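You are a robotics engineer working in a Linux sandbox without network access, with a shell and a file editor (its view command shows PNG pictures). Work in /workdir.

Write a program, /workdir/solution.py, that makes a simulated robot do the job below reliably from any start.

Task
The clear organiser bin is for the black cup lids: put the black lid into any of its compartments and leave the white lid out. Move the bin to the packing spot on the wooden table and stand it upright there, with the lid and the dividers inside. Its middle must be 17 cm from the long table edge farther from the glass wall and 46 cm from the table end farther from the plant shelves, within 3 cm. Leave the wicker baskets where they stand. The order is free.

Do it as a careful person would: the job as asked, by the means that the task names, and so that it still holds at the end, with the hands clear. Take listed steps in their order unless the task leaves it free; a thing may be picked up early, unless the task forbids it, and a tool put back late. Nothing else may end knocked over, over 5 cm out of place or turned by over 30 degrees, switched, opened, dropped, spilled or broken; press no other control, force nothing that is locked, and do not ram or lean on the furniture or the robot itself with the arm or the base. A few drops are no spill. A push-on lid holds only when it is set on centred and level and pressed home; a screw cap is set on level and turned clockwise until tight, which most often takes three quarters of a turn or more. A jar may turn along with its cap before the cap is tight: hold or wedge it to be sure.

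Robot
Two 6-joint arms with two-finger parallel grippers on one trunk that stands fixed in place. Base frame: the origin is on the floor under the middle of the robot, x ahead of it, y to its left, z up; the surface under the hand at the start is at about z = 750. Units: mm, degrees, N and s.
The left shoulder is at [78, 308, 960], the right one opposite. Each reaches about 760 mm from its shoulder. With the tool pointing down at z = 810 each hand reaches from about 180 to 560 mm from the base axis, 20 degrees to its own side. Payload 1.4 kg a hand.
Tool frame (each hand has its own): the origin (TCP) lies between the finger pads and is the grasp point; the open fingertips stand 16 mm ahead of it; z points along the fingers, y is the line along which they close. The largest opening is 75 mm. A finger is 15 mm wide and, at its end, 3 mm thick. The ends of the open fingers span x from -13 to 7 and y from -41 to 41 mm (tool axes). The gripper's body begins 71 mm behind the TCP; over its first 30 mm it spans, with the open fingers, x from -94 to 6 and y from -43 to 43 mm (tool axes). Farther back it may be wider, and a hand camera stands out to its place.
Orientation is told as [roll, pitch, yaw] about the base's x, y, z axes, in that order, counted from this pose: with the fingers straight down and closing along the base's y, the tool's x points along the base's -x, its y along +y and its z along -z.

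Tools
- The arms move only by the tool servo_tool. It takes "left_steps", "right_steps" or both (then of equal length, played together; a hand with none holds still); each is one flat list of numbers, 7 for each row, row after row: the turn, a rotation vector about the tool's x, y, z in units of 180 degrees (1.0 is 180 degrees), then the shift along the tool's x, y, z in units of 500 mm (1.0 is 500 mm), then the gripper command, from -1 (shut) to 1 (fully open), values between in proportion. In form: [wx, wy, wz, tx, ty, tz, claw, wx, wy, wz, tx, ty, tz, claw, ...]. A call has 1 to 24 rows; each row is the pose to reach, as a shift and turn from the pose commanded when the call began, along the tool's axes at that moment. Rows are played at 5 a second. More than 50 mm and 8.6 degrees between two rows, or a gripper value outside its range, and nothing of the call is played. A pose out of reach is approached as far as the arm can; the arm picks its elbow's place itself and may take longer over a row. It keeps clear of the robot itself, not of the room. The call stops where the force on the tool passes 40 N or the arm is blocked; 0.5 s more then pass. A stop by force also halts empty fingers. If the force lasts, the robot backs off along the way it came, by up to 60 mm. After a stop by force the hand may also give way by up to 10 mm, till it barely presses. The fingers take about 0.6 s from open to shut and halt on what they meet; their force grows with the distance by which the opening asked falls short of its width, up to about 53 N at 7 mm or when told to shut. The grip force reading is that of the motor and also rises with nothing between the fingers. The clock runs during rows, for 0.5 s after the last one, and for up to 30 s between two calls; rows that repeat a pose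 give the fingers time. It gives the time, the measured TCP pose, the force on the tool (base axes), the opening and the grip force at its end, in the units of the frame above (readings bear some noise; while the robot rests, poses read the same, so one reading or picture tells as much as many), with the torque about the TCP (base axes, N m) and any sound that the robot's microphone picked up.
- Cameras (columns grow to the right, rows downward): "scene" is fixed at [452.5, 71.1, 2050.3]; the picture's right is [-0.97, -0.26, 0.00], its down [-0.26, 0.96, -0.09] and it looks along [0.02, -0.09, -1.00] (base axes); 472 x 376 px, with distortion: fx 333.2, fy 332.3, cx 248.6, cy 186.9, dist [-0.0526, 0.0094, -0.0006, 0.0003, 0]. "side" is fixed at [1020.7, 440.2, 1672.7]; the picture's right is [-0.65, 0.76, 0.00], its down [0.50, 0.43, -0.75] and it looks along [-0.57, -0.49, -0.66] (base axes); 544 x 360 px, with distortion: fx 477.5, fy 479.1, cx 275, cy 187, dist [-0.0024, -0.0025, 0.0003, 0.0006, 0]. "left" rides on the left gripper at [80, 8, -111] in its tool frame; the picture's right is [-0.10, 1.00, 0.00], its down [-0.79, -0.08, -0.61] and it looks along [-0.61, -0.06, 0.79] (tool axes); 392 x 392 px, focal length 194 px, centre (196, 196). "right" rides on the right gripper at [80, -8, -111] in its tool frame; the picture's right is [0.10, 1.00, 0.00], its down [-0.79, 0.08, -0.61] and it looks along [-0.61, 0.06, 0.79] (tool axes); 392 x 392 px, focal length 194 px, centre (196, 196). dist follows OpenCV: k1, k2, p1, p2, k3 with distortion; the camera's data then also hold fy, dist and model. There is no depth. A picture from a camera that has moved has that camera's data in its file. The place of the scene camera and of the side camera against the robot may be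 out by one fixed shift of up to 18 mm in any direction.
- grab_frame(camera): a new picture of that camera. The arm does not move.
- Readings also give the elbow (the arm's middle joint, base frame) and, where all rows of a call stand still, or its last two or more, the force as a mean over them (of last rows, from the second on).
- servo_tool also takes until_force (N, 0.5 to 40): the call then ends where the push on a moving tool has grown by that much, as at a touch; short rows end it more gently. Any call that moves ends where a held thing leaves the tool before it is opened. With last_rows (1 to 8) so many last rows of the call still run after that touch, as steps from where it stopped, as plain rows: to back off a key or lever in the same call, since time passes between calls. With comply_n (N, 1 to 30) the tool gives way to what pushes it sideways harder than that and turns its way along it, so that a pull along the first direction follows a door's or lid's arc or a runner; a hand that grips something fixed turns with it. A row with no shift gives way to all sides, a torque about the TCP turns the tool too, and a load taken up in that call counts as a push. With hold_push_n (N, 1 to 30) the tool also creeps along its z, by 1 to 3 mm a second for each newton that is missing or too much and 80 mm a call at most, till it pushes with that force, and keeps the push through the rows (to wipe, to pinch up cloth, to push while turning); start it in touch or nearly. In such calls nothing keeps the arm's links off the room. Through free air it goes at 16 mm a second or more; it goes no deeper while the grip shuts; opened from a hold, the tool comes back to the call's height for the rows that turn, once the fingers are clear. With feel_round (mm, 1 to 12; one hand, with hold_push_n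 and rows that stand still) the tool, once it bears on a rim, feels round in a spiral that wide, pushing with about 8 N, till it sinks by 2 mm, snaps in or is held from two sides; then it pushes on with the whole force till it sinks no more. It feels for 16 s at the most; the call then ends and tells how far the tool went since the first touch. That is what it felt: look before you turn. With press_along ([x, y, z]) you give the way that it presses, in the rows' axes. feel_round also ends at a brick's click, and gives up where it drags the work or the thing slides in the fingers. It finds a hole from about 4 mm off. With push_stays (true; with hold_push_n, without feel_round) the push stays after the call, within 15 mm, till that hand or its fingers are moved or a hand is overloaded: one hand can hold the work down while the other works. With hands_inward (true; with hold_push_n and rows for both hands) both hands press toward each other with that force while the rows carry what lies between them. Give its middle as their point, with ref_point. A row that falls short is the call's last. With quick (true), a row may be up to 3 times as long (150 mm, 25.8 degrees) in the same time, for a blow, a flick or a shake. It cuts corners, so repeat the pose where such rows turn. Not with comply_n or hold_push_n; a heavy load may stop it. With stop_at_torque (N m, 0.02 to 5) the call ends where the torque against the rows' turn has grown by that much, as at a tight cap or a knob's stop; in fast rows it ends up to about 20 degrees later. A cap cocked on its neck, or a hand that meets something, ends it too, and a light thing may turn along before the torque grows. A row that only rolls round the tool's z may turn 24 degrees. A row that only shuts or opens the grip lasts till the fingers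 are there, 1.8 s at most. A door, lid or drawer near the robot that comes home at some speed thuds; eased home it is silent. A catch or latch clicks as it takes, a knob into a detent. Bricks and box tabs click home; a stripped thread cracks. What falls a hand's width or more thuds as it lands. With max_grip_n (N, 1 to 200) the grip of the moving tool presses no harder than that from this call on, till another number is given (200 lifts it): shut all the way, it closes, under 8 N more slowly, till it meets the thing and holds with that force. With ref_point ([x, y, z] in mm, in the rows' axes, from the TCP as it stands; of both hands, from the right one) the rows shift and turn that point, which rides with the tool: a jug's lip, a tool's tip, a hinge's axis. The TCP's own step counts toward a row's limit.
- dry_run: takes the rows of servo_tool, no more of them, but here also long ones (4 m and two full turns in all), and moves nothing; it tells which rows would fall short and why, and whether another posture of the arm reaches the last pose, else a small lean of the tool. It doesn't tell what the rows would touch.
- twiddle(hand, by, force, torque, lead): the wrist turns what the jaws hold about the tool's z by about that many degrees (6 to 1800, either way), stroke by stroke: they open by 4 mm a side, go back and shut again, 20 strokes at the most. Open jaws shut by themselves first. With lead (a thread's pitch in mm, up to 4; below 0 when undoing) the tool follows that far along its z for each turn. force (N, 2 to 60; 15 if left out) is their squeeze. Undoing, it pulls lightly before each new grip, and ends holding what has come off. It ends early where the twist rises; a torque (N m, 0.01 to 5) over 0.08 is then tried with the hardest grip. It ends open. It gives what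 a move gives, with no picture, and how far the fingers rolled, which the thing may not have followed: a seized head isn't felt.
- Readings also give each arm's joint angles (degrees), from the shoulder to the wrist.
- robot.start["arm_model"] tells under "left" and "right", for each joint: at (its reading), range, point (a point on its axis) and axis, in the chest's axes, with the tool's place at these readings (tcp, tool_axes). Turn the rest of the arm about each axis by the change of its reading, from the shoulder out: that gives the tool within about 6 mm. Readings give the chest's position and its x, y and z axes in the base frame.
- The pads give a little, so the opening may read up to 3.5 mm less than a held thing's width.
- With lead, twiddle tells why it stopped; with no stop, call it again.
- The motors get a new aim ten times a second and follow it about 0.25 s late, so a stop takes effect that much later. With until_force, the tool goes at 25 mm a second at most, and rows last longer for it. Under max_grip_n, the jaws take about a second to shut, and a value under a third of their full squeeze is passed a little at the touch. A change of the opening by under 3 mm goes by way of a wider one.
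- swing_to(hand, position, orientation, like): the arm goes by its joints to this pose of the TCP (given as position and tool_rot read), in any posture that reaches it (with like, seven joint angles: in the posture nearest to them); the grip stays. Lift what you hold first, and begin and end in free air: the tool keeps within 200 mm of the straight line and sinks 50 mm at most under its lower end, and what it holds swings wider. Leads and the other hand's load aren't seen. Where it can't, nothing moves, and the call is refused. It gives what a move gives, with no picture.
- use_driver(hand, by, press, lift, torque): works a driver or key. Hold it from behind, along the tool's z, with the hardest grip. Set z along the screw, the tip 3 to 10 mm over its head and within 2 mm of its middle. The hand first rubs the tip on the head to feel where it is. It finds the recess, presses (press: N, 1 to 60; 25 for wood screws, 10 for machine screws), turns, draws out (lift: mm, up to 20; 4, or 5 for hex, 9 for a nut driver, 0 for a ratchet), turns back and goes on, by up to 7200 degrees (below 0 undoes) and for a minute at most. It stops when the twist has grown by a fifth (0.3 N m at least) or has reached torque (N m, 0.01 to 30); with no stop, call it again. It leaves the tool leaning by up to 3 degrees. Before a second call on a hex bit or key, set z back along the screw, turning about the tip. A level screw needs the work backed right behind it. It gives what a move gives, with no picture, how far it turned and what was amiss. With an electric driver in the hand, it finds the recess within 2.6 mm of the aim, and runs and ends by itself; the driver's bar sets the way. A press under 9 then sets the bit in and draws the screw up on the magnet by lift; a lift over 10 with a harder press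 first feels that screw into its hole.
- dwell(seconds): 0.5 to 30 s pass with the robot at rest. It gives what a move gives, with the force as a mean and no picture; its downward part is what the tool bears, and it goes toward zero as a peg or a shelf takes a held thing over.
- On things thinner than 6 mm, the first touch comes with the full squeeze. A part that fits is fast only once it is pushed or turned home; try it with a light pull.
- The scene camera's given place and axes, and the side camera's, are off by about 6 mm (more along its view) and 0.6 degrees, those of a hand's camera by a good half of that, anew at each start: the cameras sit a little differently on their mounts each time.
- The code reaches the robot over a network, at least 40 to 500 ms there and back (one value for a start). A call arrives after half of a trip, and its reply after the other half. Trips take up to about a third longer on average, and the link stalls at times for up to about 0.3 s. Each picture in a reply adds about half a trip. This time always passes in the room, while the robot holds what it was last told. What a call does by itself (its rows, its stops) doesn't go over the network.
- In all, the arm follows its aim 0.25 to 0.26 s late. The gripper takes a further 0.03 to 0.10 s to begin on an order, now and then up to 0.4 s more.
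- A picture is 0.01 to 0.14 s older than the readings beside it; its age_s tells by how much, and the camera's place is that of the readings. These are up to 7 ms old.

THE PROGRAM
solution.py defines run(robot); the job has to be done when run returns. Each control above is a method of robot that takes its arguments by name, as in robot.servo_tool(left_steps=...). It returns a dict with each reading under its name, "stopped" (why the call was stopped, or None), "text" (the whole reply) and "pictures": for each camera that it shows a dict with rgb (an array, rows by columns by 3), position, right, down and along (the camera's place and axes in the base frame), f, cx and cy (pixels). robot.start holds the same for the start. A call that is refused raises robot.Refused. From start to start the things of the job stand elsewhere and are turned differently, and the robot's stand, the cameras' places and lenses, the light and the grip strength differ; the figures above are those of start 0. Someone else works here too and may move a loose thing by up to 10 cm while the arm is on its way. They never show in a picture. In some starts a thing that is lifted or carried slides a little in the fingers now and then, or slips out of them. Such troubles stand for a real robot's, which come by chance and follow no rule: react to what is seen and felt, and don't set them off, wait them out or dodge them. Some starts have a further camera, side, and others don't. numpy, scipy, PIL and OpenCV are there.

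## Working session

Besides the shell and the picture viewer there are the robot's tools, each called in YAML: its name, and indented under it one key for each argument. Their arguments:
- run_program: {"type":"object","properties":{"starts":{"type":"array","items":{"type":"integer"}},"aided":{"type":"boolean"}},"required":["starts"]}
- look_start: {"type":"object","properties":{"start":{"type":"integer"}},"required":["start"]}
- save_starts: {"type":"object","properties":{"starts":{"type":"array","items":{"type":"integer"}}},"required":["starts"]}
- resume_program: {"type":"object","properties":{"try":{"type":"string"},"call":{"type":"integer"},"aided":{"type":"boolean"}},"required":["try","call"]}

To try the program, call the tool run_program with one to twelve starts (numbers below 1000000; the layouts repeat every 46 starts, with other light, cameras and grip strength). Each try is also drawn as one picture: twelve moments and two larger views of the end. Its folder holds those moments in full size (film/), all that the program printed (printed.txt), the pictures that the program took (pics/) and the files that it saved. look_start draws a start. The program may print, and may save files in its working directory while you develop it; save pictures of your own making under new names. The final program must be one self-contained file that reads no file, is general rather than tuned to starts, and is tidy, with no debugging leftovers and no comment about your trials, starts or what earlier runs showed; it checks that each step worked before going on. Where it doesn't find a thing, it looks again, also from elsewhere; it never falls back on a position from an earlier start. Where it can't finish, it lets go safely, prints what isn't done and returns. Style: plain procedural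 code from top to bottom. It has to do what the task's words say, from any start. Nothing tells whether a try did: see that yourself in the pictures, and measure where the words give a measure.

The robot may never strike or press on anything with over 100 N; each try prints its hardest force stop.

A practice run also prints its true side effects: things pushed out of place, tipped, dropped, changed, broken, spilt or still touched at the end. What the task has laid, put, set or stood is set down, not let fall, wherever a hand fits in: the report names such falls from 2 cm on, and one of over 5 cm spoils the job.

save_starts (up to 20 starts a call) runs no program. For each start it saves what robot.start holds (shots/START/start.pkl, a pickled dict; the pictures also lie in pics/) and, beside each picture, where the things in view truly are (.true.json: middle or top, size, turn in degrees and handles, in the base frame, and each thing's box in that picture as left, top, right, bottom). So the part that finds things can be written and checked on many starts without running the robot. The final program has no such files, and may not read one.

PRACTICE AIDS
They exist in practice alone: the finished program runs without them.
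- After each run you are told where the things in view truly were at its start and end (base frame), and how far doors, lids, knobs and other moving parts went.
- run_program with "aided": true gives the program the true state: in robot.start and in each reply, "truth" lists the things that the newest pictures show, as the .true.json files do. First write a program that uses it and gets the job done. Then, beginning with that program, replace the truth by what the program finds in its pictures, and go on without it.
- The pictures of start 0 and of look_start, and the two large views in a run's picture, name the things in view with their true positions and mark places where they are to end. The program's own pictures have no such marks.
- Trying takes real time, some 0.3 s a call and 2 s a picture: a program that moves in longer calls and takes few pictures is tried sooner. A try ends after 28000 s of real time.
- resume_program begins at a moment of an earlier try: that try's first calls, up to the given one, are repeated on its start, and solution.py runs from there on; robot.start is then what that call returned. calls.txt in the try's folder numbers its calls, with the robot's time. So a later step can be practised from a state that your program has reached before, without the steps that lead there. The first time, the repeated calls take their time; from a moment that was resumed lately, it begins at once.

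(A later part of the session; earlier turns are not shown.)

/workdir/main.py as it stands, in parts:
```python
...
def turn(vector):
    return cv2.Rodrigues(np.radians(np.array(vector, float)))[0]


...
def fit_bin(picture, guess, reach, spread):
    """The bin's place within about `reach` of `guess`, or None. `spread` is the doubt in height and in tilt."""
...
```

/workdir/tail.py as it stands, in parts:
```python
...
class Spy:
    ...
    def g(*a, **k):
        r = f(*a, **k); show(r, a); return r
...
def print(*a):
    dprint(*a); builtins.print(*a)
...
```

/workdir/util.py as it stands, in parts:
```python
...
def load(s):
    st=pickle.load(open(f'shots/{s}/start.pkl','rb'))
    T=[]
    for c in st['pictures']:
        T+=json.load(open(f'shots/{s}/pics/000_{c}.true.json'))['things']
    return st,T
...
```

View /workdir/v/a.png

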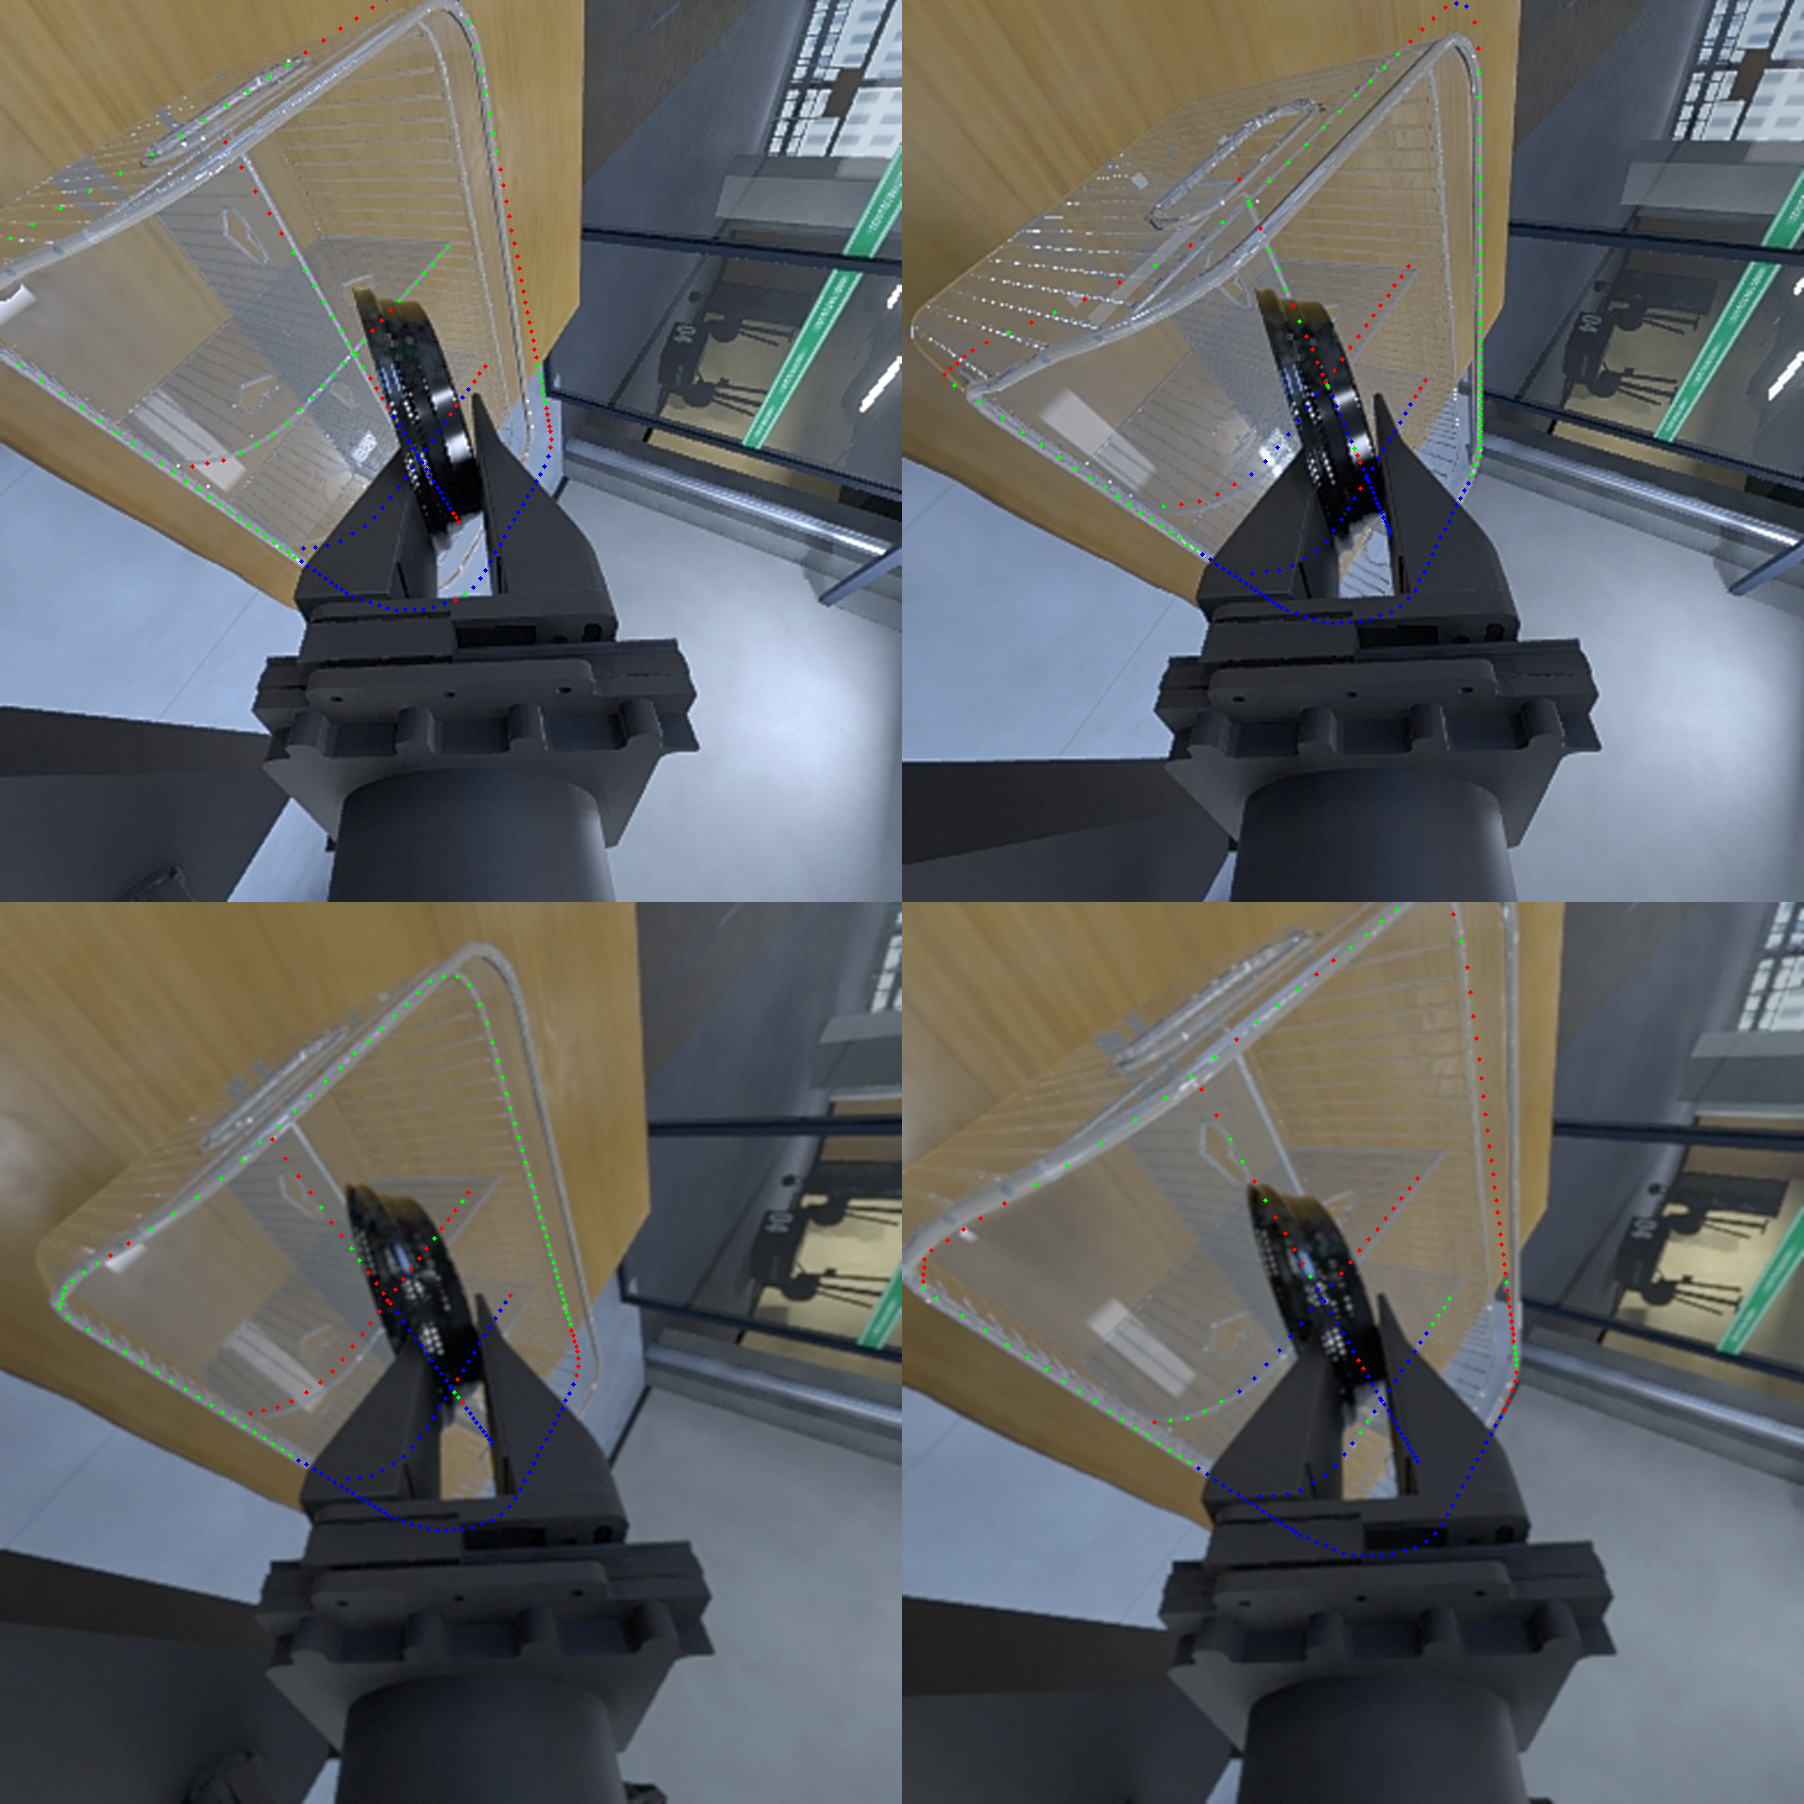

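```bash
cd /workdir && cat > t71.py <<'E'
# collect hand-camera bin fits: (run, call, cam, guess chain)
import glob,re,pickle,numpy as np,os
cases=[]
for r in sorted(glob.glob('runs/0[23]*')):
    if int(r[5:8])<24: continue
    scene=None; prev=None
    for line in open(r+'/log.txt'):
        m=re.match(r'\s+(\d+) fit_bin (.*)',line)
        if not m: continue
        n=int(m[1]); val=None if 'None' in m[2] else np.array(m[2].strip('[] \n').split(),float)
        f=glob.glob(f'{r}/g{n:03d}_*.pkl')
        if not f: continue
        cam=f[0].split('_')[-1][:-4]
        if cam=='scene':
            if val is not None: scene=val
            k=0; continue
        cases.append(dict(f=f[0],cam=cam,scene=scene,k=k,old=val)); k+=1
pickle.dump(cases,open('bin_cases.pkl','wb'))
for c in cases:
    if c['cam']=='left':
        d=pickle.load(open(c['f'],'rb')); t=d['truth'].get('clear organiser bin')
        print(c['f'][5:],c['k'],None if c['old'] is None else np.round(c['old']-c['scene'],1), None if t is None else np.round(c['scene'][:2]-t['centre'][:2]))
print(len(cases))
E
python t71.py | sed 's/  */ /g'
```

```text
024_start10/g070_left.pkl 0 [18.9 -5.5 -5.3 -2.2 3.6 2.5] [-24. 10.]
024_start10/g073_left.pkl 1 [21.5 -4.8 -3.4 -2.3 3.5 2.6] [-24. 10.]
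024_start10/g075_left.pkl 2 [20.8 -5.1 -3.2 -2. 3.4 2.1] [-24. 10.]
024_start11/g107_left.pkl 0 [ -2. -10.3 2.1 -0.2 1. 2.4] [11. 23.]
024_start11/g110_left.pkl 1 [ -2.9 -10.6 3.2 -0. 1. 2.4] [11. 23.]
024_start11/g112_left.pkl 2 [ -2.7 -10. 3.4 0.3 0.5 2.6] [11. 23.]
024_start13/g075_left.pkl 0 [-16.1 42.2 -14.1 4.5 3. -1.7] [13. -8.]
024_start13/g078_left.pkl 1 [-16.2 38.3 -15.4 4.5 3.4 -1.4] [13. -8.]
024_start13/g080_left.pkl 2 None [13. -8.]
024_start13/g091_left.pkl 0 [-12.9 40.8 -17.5 4.5 2.1 -2. ] [13. -8.]
024_start14/g092_left.pkl 0 [ -5.3 -14.8 18.6 -5.8 1.6 1.4] [ -5. -17.]
024_start14/g095_left.pkl 1 [ -2.4 -11.2 22. -6.1 1.4 1.6] [ -5. -17.]
024_start14/g097_left.pkl 2 [-6.1 -7. 20.7 -5.9 1.5 1.5] [ -5. -17.]
024_start15/g085_left.pkl 0 [ -2.4 -13. 12. 0.3 -0.9 -0.6] [ 7. 12.]
024_start15/g088_left.pkl 1 [ -5.1 -15. 13. 0.3 -0.9 -0.7] [ 7. 12.]
024_start15/g090_left.pkl 2 [ -7.1 -16.1 12.8 0.3 -1.2 -0.5] [ 7. 12.]
024_start2/g082_left.pkl 0 [-10.6 -35.1 25.3 -4.5 -1.9 -0.3] [13. 4.]
024_start2/g085_left.pkl 1 [-14.7 -34.7 26.6 -4.5 -1.9 -0.3] [13. 4.]
024_start2/g087_left.pkl 2 [-19.1 -30.2 25.8 -4.4 -2. -0.4] [13. 4.]
024_start20/g075_left.pkl 0 [ 3.2 40.6 -10.5 1.8 3. 1.5] [ -3. -15.]
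024_start20/g078_left.pkl 1 [ 5.6 38.9 -9.1 1.4 3.7 1.7] [ -3. -15.]
024_start20/g080_left.pkl 2 [ 7.4 37.1 -9.6 1.7 3.6 1.7] [ -3. -15.]
024_start21/g085_left.pkl 0 [ 1.5 3.6 2. -2.1 1.9 1.4] [-3. -3.]
024_start21/g088_left.pkl 1 [ 4.6 5.1 3.2 -2.2 1.8 1.7] [-3. -3.]
024_start21/g090_left.pkl 2 [ 3. 7.2 3.5 -1.9 2.3 1.4] [-3. -3.]
024_start5/g096_left.pkl 0 [ 6.9 33.2 -15.6 2.9 3. 1.3] [-3. -2.]
024_start5/g099_left.pkl 1 [ 8.5 31. -14.5 2.8 3.1 1.4] [-3. -2.]
024_start5/g101_left.pkl 2 [ 9.3 26.3 -14.3 2.8 3.1 1.3] [-3. -2.]
024_start7/g075_left.pkl 0 [-1. 7.4 -2.9 -2.4 2.3 4.5] [ 0. -2.]
024_start7/g078_left.pkl 1 [ 2.6 10.6 -1.5 -2.6 2.8 4.7] [ 0. -2.]
024_start7/g080_left.pkl 2 [ 3.4 14. -1.7 -2.3 3. 4.6] [ 0. -2.]
024_start8/g070_left.pkl 0 [ 16.8 8. -13. 4.6 1.8 -1.8] [-16. 18.]
024_start8/g073_left.pkl 1 [ 17. 5.5 -11.9 4.6 1.9 -1.9] [-16. 18.]
024_start8/g075_left.pkl 2 None [-16. 18.]
024_start8/g086_left.pkl 0 [ 19.5 10.4 -14.5 5. 1.6 -1.1] [-16. 18.]
024_start8/g089_left.pkl 1 [ 19.2 8.6 -13.2 5.2 1.8 -1.3] [-16. 18.]
024_start8/g091_left.pkl 2 [ 15.9 5.9 -13.7 4.3 1. -4.1] [-16. 18.]
029_start12/g074_left.pkl 0 [ 13.5 4.8 -14.7 1.9 2.4 -0.7] [-19. 11.]
029_start12/g079_left.pkl 1 [ 15.7 1.7 -12. 1.7 3.1 -0.9] [-19. 11.]
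029_start13/g098_left.pkl 0 [-11.6 40.6 -16.5 4.3 3.3 -1.9] [13. -8.]
029_start13/g101_left.pkl 1 [ -8.5 35.6 -23. 4.8 1.2 -0.9] [13. -8.]
029_start3/g079_left.pkl 0 [13.7 5. 0.4 -1.6 3.9 1.2] [-19. -2.]
029_start3/g082_left.pkl 1 [20.7 5.8 -3.4 -1.4 1.3 1.8] [-19. -2.]
029_start4/g074_left.pkl 0 [ 3.9 44.9 -17. 4.1 1.9 0.5] [10. -8.]
029_start4/g077_left.pkl 1 [ 4. 41.6 -19.4 4.3 2.3 0.9] [10. -8.]
029_start5/g099_left.pkl 0 [ 8.6 28.5 -18.2 2.7 2.8 0.9] [-3. -2.]
029_start5/g102_left.pkl 1 [ 11.7 26.6 -18.6 2.7 2.9 1.2] [-3. -2.]
029_start8/g076_left.pkl 0 [ 23.4 8.4 -16.8 5.2 1.1 -0.8] [-16. 19.]
029_start8/g079_left.pkl 1 [ 23.5 4.4 -17. 5.2 1.2 -0.8] [-16. 19.]
029_start9/g075_left.pkl 0 [25.3 -3.5 -2. -0.9 1.1 0.3] [-26. 7.]
029_start9/g080_left.pkl 1 [26.3 -3.9 -3.2 -1.4 0.9 0.5] [-26. 7.]
031_start1/g077_left.pkl 0 [-0.1 17.5 7. -0.7 -0.8 0.5] [ 5. -17.]
031_start1/g080_left.pkl 1 [-1.5 19.1 7.5 -0.6 -0.6 0.6] [ 5. -17.]
031_start10/g096_left.pkl 0 [ 23.9 -12. -8.7 -2.5 2.5 1.4] [-22. 10.]
031_start10/g099_left.pkl 1 [24. -8.1 -5.5 -2.3 3.3 1.6] [-22. 10.]
031_start14/g097_left.pkl 0 [ -5.4 -15. 20.1 -5.9 1.2 1.6] [ -4. -17.]
031_start14/g100_left.pkl 1 [ -2.8 -10.3 21.7 -6.1 1.2 1.6] [ -4. -17.]
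031_start15/g077_left.pkl 0 [ -0.7 -14.6 14.4 0. -1.4 0. ] [ 7. 12.]
031_start15/g080_left.pkl 1 [ -3.6 -15.3 14.7 0.1 -1.3 0. ] [ 7. 12.]
031_start29/g098_left.pkl 0 [-22.1 -1.4 4.1 0.8 -0.4 -0.5] [25. 2.]
031_start29/g102_left.pkl 1 [-23.3 -2.6 4.7 0.8 -0.7 -0.5] [25. 2.]
031_start32/g078_left.pkl 0 [ 5.3 12.9 11.4 -0.2 -1.5 -1. ] [ 6. -12.]
031_start32/g081_left.pkl 1 [ 4.4 12.9 11.4 -0.4 -1.5 -0.8] [ 6. -12.]
031_start5/g079_left.pkl 0 [ 10.2 28.5 -17.7 2.7 2.7 1.1] [-2. -2.]
031_start5/g082_left.pkl 1 [ 14.2 25.9 -20.3 2.8 1.7 1.5] [-2. -2.]
031_start6/g092_left.pkl 0 [ -4.9 -29.2 8.7 -8.1 -1.4 1.5] [ 0. -9.]
031_start6/g095_left.pkl 1 [ -9.5 -25.8 9.5 -8.5 -1.1 1.4] [ 0. -9.]
032_start48/g076_left.pkl 0 [ -6. -34.8 10.4 -4.6 0.4 0.9] [ 0. -4.]
032_start48/g079_left.pkl 1 None [ 0. -4.]
032_start48/g086_left.pkl 0 [ -4.5 -33.6 9.4 -4.7 -0.4 1.3] [-0. -4.]
032_start48/g089_left.pkl 1 None [-0. -4.]
032_start48/g096_left.pkl 0 [ -4.9 -33.5 9.5 -4.6 -0.2 1.3] [-0. -4.]
032_start48/g099_left.pkl 1 None [-0. -4.]
032_start48/g106_left.pkl 0 [ -4.9 -33.5 9.3 -4.6 -0.4 1.3] [-0. -4.]
032_start48/g109_left.pkl 1 None [-0. -4.]
032_start48/g116_left.pkl 0 [ -5.3 -33.3 9.1 -4.5 -0.1 1.3] [-0. -4.]
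032_start48/g119_left.pkl 1 None [-0. -4.]
032_start48/g126_left.pkl 0 [ -5.2 -33.7 9.6 -4.5 -0.2 1.3] [-0. -4.]
032_start48/g129_left.pkl 1 None [-0. -4.]
032_start48/g136_left.pkl 0 [ -5.7 -34.7 9.7 -4.7 -0.2 1.2] [-0. -4.]
032_start48/g139_left.pkl 1 [ -4.7 -34.9 24.5 -6.8 -3.9 1.2] [-0. -4.]
032_start49/g079_left.pkl 0 [ 7.9 2. 1.9 -1.9 1.9 1.5] [-8. -2.]
032_start49/g082_left.pkl 1 [11.7 4.8 1.2 -1.7 1.5 1.8] [-8. -2.]
032_start51/g079_left.pkl 0 [ 14.2 17.7 -16.7 2.5 2.8 0.6] [-8. 9.]
032_start51/g082_left.pkl 1 [ 16.5 16.6 -17.1 2.8 2.7 0.8] [-8. 9.]
032_start53/g081_left.pkl 0 [ 3.1 4.4 -2. -3.7 2.9 3.1] [-4. -6.]
032_start53/g086_left.pkl 1 [ 6.5 8.8 -1.5 -3.7 3. 3.5] [-4. -6.]
032_start55/g076_left.pkl 0 [-13.7 -2.5 0.7 -1.1 0.9 1.9] [16. 8.]
032_start55/g082_left.pkl 1 [-15.2 1.6 2.6 -0.4 1. 2.1] [16. 8.]
032_start57/g071_left.pkl 0 [-9.5 17. 5. -1.4 2. 2. ] [ 15. -12.]
032_start57/g074_left.pkl 1 [-5.8 19.5 5.3 -1.2 1.6 2.4] [ 15. -12.]
032_start59/g094_left.pkl 0 [ -5.9 17.8 -13.3 0.4 0.4 -1.5] [12. 9.]
032_start59/g097_left.pkl 1 None [12. 9.]
032_start59/g106_left.pkl 0 None [12. 9.]
032_start59/g113_left.pkl 0 [ -5.7 17.9 -13.1 0.3 0.2 -1.5] [12. 9.]
032_start59/g116_left.pkl 1 None [12. 9.]
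032_start59/g125_left.pkl 0 [ -5.2 17.7 -13.5 0.5 0.2 -1.4] [12. 9.]
032_start59/g128_left.pkl 1 None [12. 9.]
032_start59/g137_left.pkl 0 [ -5.7 18.1 -13.5 0.5 0.3 -1.5] [12. 9.]
032_start59/g140_left.pkl 1 None [12. 9.]
032_start59/g149_left.pkl 0 [ -7.4 23.9 -22.5 4.7 1.4 -1.8] [12. 9.]
032_start59/g152_left.pkl 1 [ -6.1 19.1 -23.7 5.1 1.9 -1.3] [12. 9.]
032_start62/g074_left.pkl 0 [ 6.7 2.9 -7.6 -1.9 3.2 0.6] [-14. -2.]
032_start62/g077_left.pkl 1 [10.9 4.5 -6.6 -1.9 3.3 0.8] [-14. -2.]
032_start63/g074_left.pkl 0 [ 0.1 -30.7 25.5 -5.9 0. 3.9] [ 5. 12.]
032_start63/g077_left.pkl 1 [ -6. -29.6 23.6 -6. 0.6 3.5] [ 5. 12.]
032_start64/g100_left.pkl 0 [-18.9 -0.8 0.5 -1.6 2.2 -0.2] [17. -2.]
032_start64/g103_left.pkl 1 [-19.7 -0.8 0.8 -1.8 2. -0.4] [17. -2.]
032_start65/g076_left.pkl 0 [ 7.4 25. -9. 4.1 0.8 -0.6] [4. 0.]
032_start65/g079_left.pkl 1 [ 8.4 22.7 -11.1 4.3 0.6 -0.6] [4. 0.]
201
```

```bash
cd /workdir && cat > t72.py <<'E'
import sys,time,itertools
from util import *
import main as M
from multiprocessing import Pool
np.set_printoptions(linewidth=200,suppress=True,precision=1)
cases=[c for c in pickle.load(open('bin_cases.pkl','rb')) if c['cam']=='left' and c['k']<2]
cases=[c for c in cases if not ('start48' in c['f'] and int(c['f'][-12:-9])>80) and not ('start59' in c['f'] and int(c['f'][-12:-9])>110)]
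fo=M.fit_outline
def allfits(pic,guess,shifts):
    out=[]
    def spy(o,r,g,sp,re,le,sh):
        for s in shifts: out.append(fo(o,r,g,sp,re,le,[s]))
        return out[0]
    M.fit_outline=spy; M.fit_bin(pic,guess,0,(20,5)); return out
def job(c):
    pic=pickle.load(open(c['f'],'rb'))['pic']; g=c['scene']; arm=g[:3]-pic['position']
    sh=[]
    for rx,ry,rz,dx,dy,dz in itertools.product((-6,-3,0,3,6),(-3,0,3),(0,),(-15,0,15),(-15,0,15),(0,)):
        sh.append(np.r_[M.turn([rx,ry,rz])@arm-arm+[dx,dy,dz],rx,ry,rz])
    fits=sorted(allfits(pic,g,sh),key=lambda f:-f[1].sum())
    best=fits[0]; near=lambda f:np.abs(f[0]-best[0])[:3].max()<7
    second=next(f for f in fits if not near(f))
    return dict(c,best=best[0],txt=f"{c['f'][5:-9]} {best[0]-g} n {best[1].sum()}/{best[2].sum()} hits {sum(map(near,fits))} 2nd {second[1].sum()} {(second[0]-best[0])[:3]} old {None if c['old'] is None else (c['old']-best[0])[:3]}")
if __name__=='__main__':
    cv2.setNumThreads(1)
    with Pool(2) as p: res=p.map(job,cases)
    for r in res: print(r['txt'])
    pickle.dump(res,open('bin_best.pkl','wb'))
E
time OMP_NUM_THREADS=1 python t72.py | sed 's/  */ /g'
```

```text
024_start10/g070 [18.4 -5.6 -4.8 -2.2 3.8 2.5] n 116/141 hits 28 2nd 100 [ 8.2 1.4 -5.8] old [ 0.5 0.1 -0.5]
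024_start10/g073 [22.1 -4.5 -3.8 -2.1 3.2 2.8] n 105/121 hits 18 2nd 80 [-35.4 -3.3 3.1] old [-0.6 -0.3 0.4]
024_start11/g107 [ -1.9 -10.2 2.1 -0.2 1. 2.5] n 106/128 hits 51 2nd 88 [-13.6 -6.4 -14.3] old [-0.1 -0.1 0. ]
024_start11/g110 [ -3. -10.6 3.2 -0. 0.9 2.4] n 97/116 hits 41 2nd 77 [ -3.8 -3.3 -21.5] old [ 0.1 -0. 0. ]
024_start13/g075 [-29.7 44.1 -27. 4.9 12. -1.1] n 102/123 hits 1 2nd 101 [13.4 -1.4 13. ] old [13.6 -1.9 12.9]
024_start13/g078 [-16.5 38. -15.2 4.4 3.5 -1.5] n 97/116 hits 15 2nd 90 [ -2.9 -1.3 -23.2] old [ 0.3 0.3 -0.2]
024_start13/g091 [-13.2 41.2 -17.5 4.6 2.2 -1.9] n 91/117 hits 13 2nd 72 [ 5. -11.4 -5.1] old [ 0.3 -0.4 0. ]
024_start14/g092 [ -5.4 -15.8 19.2 -6.2 1.6 1.2] n 89/101 hits 37 2nd 80 [-12.8 -0.6 -14.4] old [ 0.1 1. -0.6]
024_start14/g095 [ -2.4 -11. 21.7 -6. 1.3 1.6] n 86/101 hits 20 2nd 79 [ 40. -3.8 -23.6] old [-0. -0.2 0.3]
024_start15/g085 [ -2.3 -13.1 12. 0.3 -0.9 -0.5] n 103/120 hits 44 2nd 69 [0.4 9.1 0.2] old [-0.1 0.1 -0. ]
024_start15/g088 [ -5.4 -16.6 12.7 -0.1 -0.6 -0.6] n 107/117 hits 27 2nd 84 [ -2.3 -2.2 -22.3] old [0.3 1.6 0.3]
024_start2/g082 [-10.7 -35.3 25.5 -4.5 -1.9 -0.3] n 103/116 hits 35 2nd 86 [-11.3 -3.8 -17.3] old [ 0.1 0.2 -0.2]
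024_start2/g085 [-14.5 -34.7 26.5 -4.5 -1.9 -0.2] n 95/119 hits 17 2nd 86 [ 54.1 -8.3 -56.8] old [-0.2 -0. 0.1]
024_start20/g075 [ 2.9 40.6 -10.3 1.8 3.2 1.5] n 112/141 hits 15 2nd 93 [ 8.9 -15.7 -27.7] old [ 0.3 -0. -0.2]
024_start20/g078 [ 5.5 39.1 -9.1 1.4 3.6 1.7] n 103/122 hits 9 2nd 83 [ -6.6 -2.9 -19.5] old [ 0.1 -0.2 -0. ]
024_start21/g085 [ 1. 3.5 2.4 -2.2 2.2 1.3] n 124/145 hits 40 2nd 95 [-15.1 -2. -11.8] old [ 0.5 0.1 -0.4]
024_start21/g088 [ 4.2 5.1 3.4 -2.2 1.9 1.6] n 111/123 hits 28 2nd 81 [ -4.8 -4.4 -20.8] old [ 0.4 -0. -0.2]
024_start5/g096 [ 6.8 33.1 -15.6 2.9 3.1 1.3] n 108/141 hits 29 2nd 72 [-47.3 -5. 18.4] old [ 0.1 0.1 -0. ]
024_start5/g099 [ 8.4 30.9 -14.5 2.8 3.1 1.4] n 103/122 hits 24 2nd 78 [-32.6 -2.5 1.4] old [0.1 0.1 0. ]
024_start7/g075 [-1.5 6.9 -2.6 -2.6 2.8 4.4] n 120/143 hits 36 2nd 84 [ -1.8 9.3 -11.3] old [ 0.5 0.5 -0.3]
024_start7/g078 [ 2.4 10.6 -1.4 -2.6 2.8 4.7] n 109/121 hits 27 2nd 77 [-38.5 -3.2 4.6] old [ 0.2 0. -0.1]
024_start8/g070 [ 16.9 8.3 -13.1 4.7 1.7 -1.8] n 108/142 hits 20 2nd 85 [11.1 2.1 -6.5] old [-0.1 -0.3 0.1]
024_start8/g073 [ 16.9 5.3 -11.9 4.5 2. -1.9] n 100/115 hits 11 2nd 68 [-31.6 6.7 0.7] old [0.1 0.2 0. ]
024_start8/g086 [ 19.5 10.7 -14.5 5.1 1.6 -1.1] n 104/119 hits 18 2nd 81 [11. 1.3 -6.6] old [ 0. -0.3 0. ]
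024_start8/g089 [ 19.3 8.1 -13.1 5. 1.7 -1.3] n 85/99 hits 13 2nd 61 [ 8.4 5.4 -5. ] old [-0.1 0.5 -0.1]
029_start12/g074 [ 12.7 5.6 -14.5 2.1 2.7 -0.7] n 106/124 hits 46 2nd 78 [17.4 1.9 21.8] old [ 0.8 -0.8 -0.2]
029_start12/g079 [ 15.6 1.4 -11.8 1.7 3.3 -0.9] n 101/111 hits 25 2nd 77 [ -2.9 -6. -21.4] old [ 0.1 0.3 -0.2]
029_start13/g098 [-11.8 41.8 -16.3 4.5 3.5 -1.6] n 101/114 hits 16 2nd 83 [ 26.8 -7.9 -19.3] old [ 0.2 -1.2 -0.2]
029_start13/g101 [ -8.5 35.2 -23. 4.6 1. -1. ] n 102/117 hits 20 2nd 83 [ 8.3 -7.1 -0. ] old [0. 0.4 0. ]
029_start3/g079 [13.1 4.6 0.9 -1.7 4.1 1.2] n 96/138 hits 27 2nd 87 [10.5 -0.1 -8.8] old [ 0.6 0.4 -0.5]
029_start3/g082 [21.4 5.6 -4.1 -1.4 0.8 1.8] n 95/119 hits 13 2nd 87 [ 8.1 1. -7.1] old [-0.7 0.2 0.7]
029_start4/g074 [ 4.2 44.9 -17.2 4.1 1.8 0.5] n 103/117 hits 15 2nd 82 [ -0.6 -23.8 -1.6] old [-0.3 -0. 0.2]
029_start4/g077 [ 3.9 41.4 -19.4 4.3 2.3 0.9] n 100/117 hits 14 2nd 77 [ 19.9 -11.4 -10.7] old [ 0.1 0.2 -0. ]
029_start5/g099 [ 9.1 28.3 -18.6 2.7 2.4 1.1] n 102/131 hits 27 2nd 78 [ 2. -19.9 -27. ] old [-0.5 0.2 0.4]
029_start5/g102 [ 11.7 26.4 -18.4 2.6 3. 1.3] n 105/121 hits 15 2nd 86 [ 7.5 6.1 -7.3] old [ 0. 0.2 -0.2]
029_start8/g076 [ 23.8 8.6 -17.2 5.3 0.9 -0.8] n 97/143 hits 14 2nd 74 [13. 6.9 -7.9] old [-0.4 -0.2 0.4]
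029_start8/g079 [ 23.3 4.4 -16.8 5.2 1.3 -0.8] n 105/115 hits 12 2nd 74 [ 15.2 9.3 -11.1] old [ 0.2 -0. -0.2]
029_start9/g075 [25.4 -3.3 -2.1 -0.8 1.1 0.3] n 111/124 hits 25 2nd 72 [ 6.3 -12.7 0.6] old [-0.1 -0.2 0.1]
029_start9/g080 [26.3 -4. -3.4 -1.2 0.5 0.6] n 90/104 hits 17 2nd 57 [-3.7 7. 0.1] old [-0. 0.1 0.2]
031_start1/g077 [ 0.5 17.6 6.4 -0.6 -0.7 0.6] n 111/135 hits 27 2nd 94 [-10.2 -12.2 -9.5] old [-0.6 -0.1 0.6]
031_start1/g080 [ 0.6 19.8 6.5 -0.4 -1. 0.7] n 105/120 hits 23 2nd 78 [ 29.5 9.5 -15.2] old [-2.1 -0.7 1. ]
031_start10/g096 [ 24. -12. -8.8 -2.4 2.6 1.4] n 107/143 hits 15 2nd 80 [-13.6 3.4 9.3] old [-0.1 0. 0.1]
031_start10/g099 [26.7 -8.4 -8.4 -1.9 1.1 2.1] n 106/125 hits 8 2nd 76 [-7.4 9.5 4.8] old [-2.7 0.3 2.9]
031_start14/g097 [ -5.5 -15.1 20.3 -5.9 1.2 1.5] n 101/118 hits 24 2nd 94 [-14.6 -3.5 -11.2] old [ 0.1 0.1 -0.2]
031_start14/g100 [ -2.8 -10.3 21.6 -6. 1.2 1.6] n 93/109 hits 14 2nd 84 [ 6.8 0.5 -7. ] old [-0. 0. 0.1]
031_start15/g077 [ -0.6 -14.6 14.5 0. -1.4 0.1] n 113/131 hits 31 2nd 84 [ -3.2 -6.9 -22.5] old [-0.1 0. -0.1]
031_start15/g080 [ -3.8 -15.6 14.9 -0. -1.2 -0. ] n 107/123 hits 23 2nd 77 [ 15.2 -11.3 -4.7] old [ 0.2 0.3 -0.2]
031_start29/g098 [-22.1 -1.4 4.1 0.8 -0.4 -0.5] n 90/119 hits 20 2nd 80 [ -9.4 -12.5 -12. ] old [-0. -0. 0.]
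031_start29/g102 [-23.3 -2.8 4.6 0.7 -0.6 -0.6] n 98/110 hits 23 2nd 79 [-5.9 -9.8 -2.7] old [0. 0.2 0.1]
031_start32/g078 [ 5.4 12.8 11.5 -0.3 -1.5 -1. ] n 113/138 hits 28 2nd 91 [-10.1 -10.2 -10. ] old [-0.1 0.1 -0.1]
031_start32/g081 [ 8.6 15.5 7.4 1.6 -3.3 -0.2] n 98/127 hits 33 2nd 79 [ 5.9 -8.7 -22. ] old [-4.2 -2.6 4. ]
031_start5/g079 [ 10.3 28.6 -17.8 2.7 2.7 1. ] n 113/144 hits 21 2nd 86 [-7.3 0.4 5.5] old [-0.1 -0.1 0.1]
031_start5/g082 [ 14.1 25.7 -20.2 2.7 1.7 1.4] n 100/122 hits 15 2nd 78 [ 8.2 2.7 -7.6] old [ 0.1 0.2 -0.1]
031_start6/g092 [ -4.4 -29.5 8.8 -8.3 -1.4 1.5] n 109/129 hits 33 2nd 90 [ -7.7 -15.1 -9.2] old [-0.5 0.3 -0.1]
031_start6/g095 [ -9.3 -25.7 9.4 -8.5 -1.2 1.5] n 101/121 hits 10 2nd 72 [ 47.7 11.8 -23.9] old [-0.2 -0.1 0.1]
032_start48/g076 [ -1.2 -27.6 30.5 -4.8 -2.1 1.6] n 91/123 hits 17 2nd 83 [ -3.4 -7.4 -21.2] old [ -4.8 -7.2 -20.1]
032_start48/g079 [ -8.8 -24.6 32.1 -5. 0.2 1. ] n 94/109 hits 12 2nd 78 [ 41.6 -17.2 -20.9] old None
032_start49/g079 [ 7.6 1.9 2.2 -2. 2.1 1.5] n 109/139 hits 34 2nd 88 [-13.3 -4.9 -11.2] old [ 0.3 0.1 -0.3]
032_start49/g082 [14.2 4.1 -1. -1.6 0.1 2. ] n 103/123 hits 25 2nd 82 [ 1.2 10.4 -2.9] old [-2.5 0.7 2.2]
032_start51/g079 [ 14.1 17.8 -16.7 2.5 2.8 0.7] n 114/145 hits 33 2nd 77 [-0.4 -9.8 0. ] old [ 0.1 -0.1 0. ]
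032_start51/g082 [ 16.3 16.6 -17. 2.7 2.7 0.8] n 103/115 hits 21 2nd 84 [10.6 1.4 -9.9] old [ 0.2 0. -0.1]
032_start53/g081 [ 3.1 4.3 -1.9 -3.7 3. 3.1] n 117/135 hits 30 2nd 82 [ 7.1 -13.7 -3.9] old [ 0. 0.1 -0.1]
032_start53/g086 [ 7.4 8.1 -2.2 -3.7 2.7 3.3] n 106/125 hits 17 2nd 68 [ 6.4 14.4 -1.4] old [-0.9 0.7 0.7]
032_start55/g076 [-13.8 -2.6 0.8 -1.1 1. 1.8] n 123/139 hits 43 2nd 84 [-6. 7.1 0.8] old [ 0.1 0.1 -0.1]
032_start55/g082 [-15.4 1.6 2.7 -0.4 1.1 2.1] n 83/97 hits 38 2nd 73 [ -6. -9.8 -12.9] old [ 0.2 0. -0.1]
032_start57/g071 [-9.4 17. 5. -1.4 2. 2. ] n 104/128 hits 17 2nd 90 [-13.5 -2.8 -11.2] old [-0.1 0. -0. ]
032_start57/g074 [-5.7 19.5 5.2 -1.2 1.6 2.4] n 104/118 hits 13 2nd 87 [10.3 -4.9 -1. ] old [-0.1 0. 0.1]
032_start59/g094 [ -7.6 23.3 -22.8 5. 1.7 -1.4] n 120/132 hits 29 2nd 84 [ -0.9 -14.7 -0.7] old [ 1.7 -5.5 9.5]
032_start59/g097 [ -5.9 18.8 -26.7 5.2 1.3 -1.3] n 107/120 hits 23 2nd 77 [-6.6 13.1 8. ] old None
032_start59/g106 [ -7.2 24.5 -23.3 5.1 1.5 -1.6] n 117/131 hits 32 2nd 86 [ -0.6 -15.6 -1. ] old None
032_start62/g074 [ 6.6 2.7 -7.4 -1.9 3.3 0.5] n 109/142 hits 40 2nd 82 [ 5.9 -6.5 -29.4] old [ 0.1 0.2 -0.2]
032_start62/g077 [11.1 4.7 -6.7 -1.9 3.2 0.9] n 106/121 hits 20 2nd 80 [ 7.6 4.2 -8.2] old [-0.2 -0.2 0.1]
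032_start63/g074 [ -0.2 -30.6 25.8 -6. 0.2 3.8] n 107/125 hits 31 2nd 75 [-3.8 7. 1.8] old [ 0.3 -0.1 -0.3]
032_start63/g077 [ -5.9 -29.6 23.4 -6. 0.5 3.5] n 101/121 hits 18 2nd 88 [13.8 -3.8 -7.2] old [-0.1 -0. 0.2]
032_start64/g100 [-18.8 -1. 0.6 -1.7 2.2 -0.2] n 114/123 hits 34 2nd 95 [-15.5 -4.3 -10.5] old [-0.1 0.2 -0.1]
032_start64/g103 [-19.8 -0.9 0.9 -1.8 2.1 -0.4] n 106/119 hits 18 2nd 85 [ -1. -9.5 -24.4] old [ 0.1 0.1 -0.1]
032_start65/g076 [ 7.5 25.4 -9.1 4.2 0.8 -0.6] n 111/138 hits 26 2nd 88 [-15.7 0.7 -8.1] old [-0.1 -0.4 0.1]
032_start65/g079 [ 8.6 22.7 -11.1 4.3 0.6 -0.6] n 104/119 hits 28 2nd 87 [ 9.9 -5.1 -2.3] old [-0.2 0. 0. ]
real	4m10.369s
user	7m2.122s
sys	0m12.325s
```

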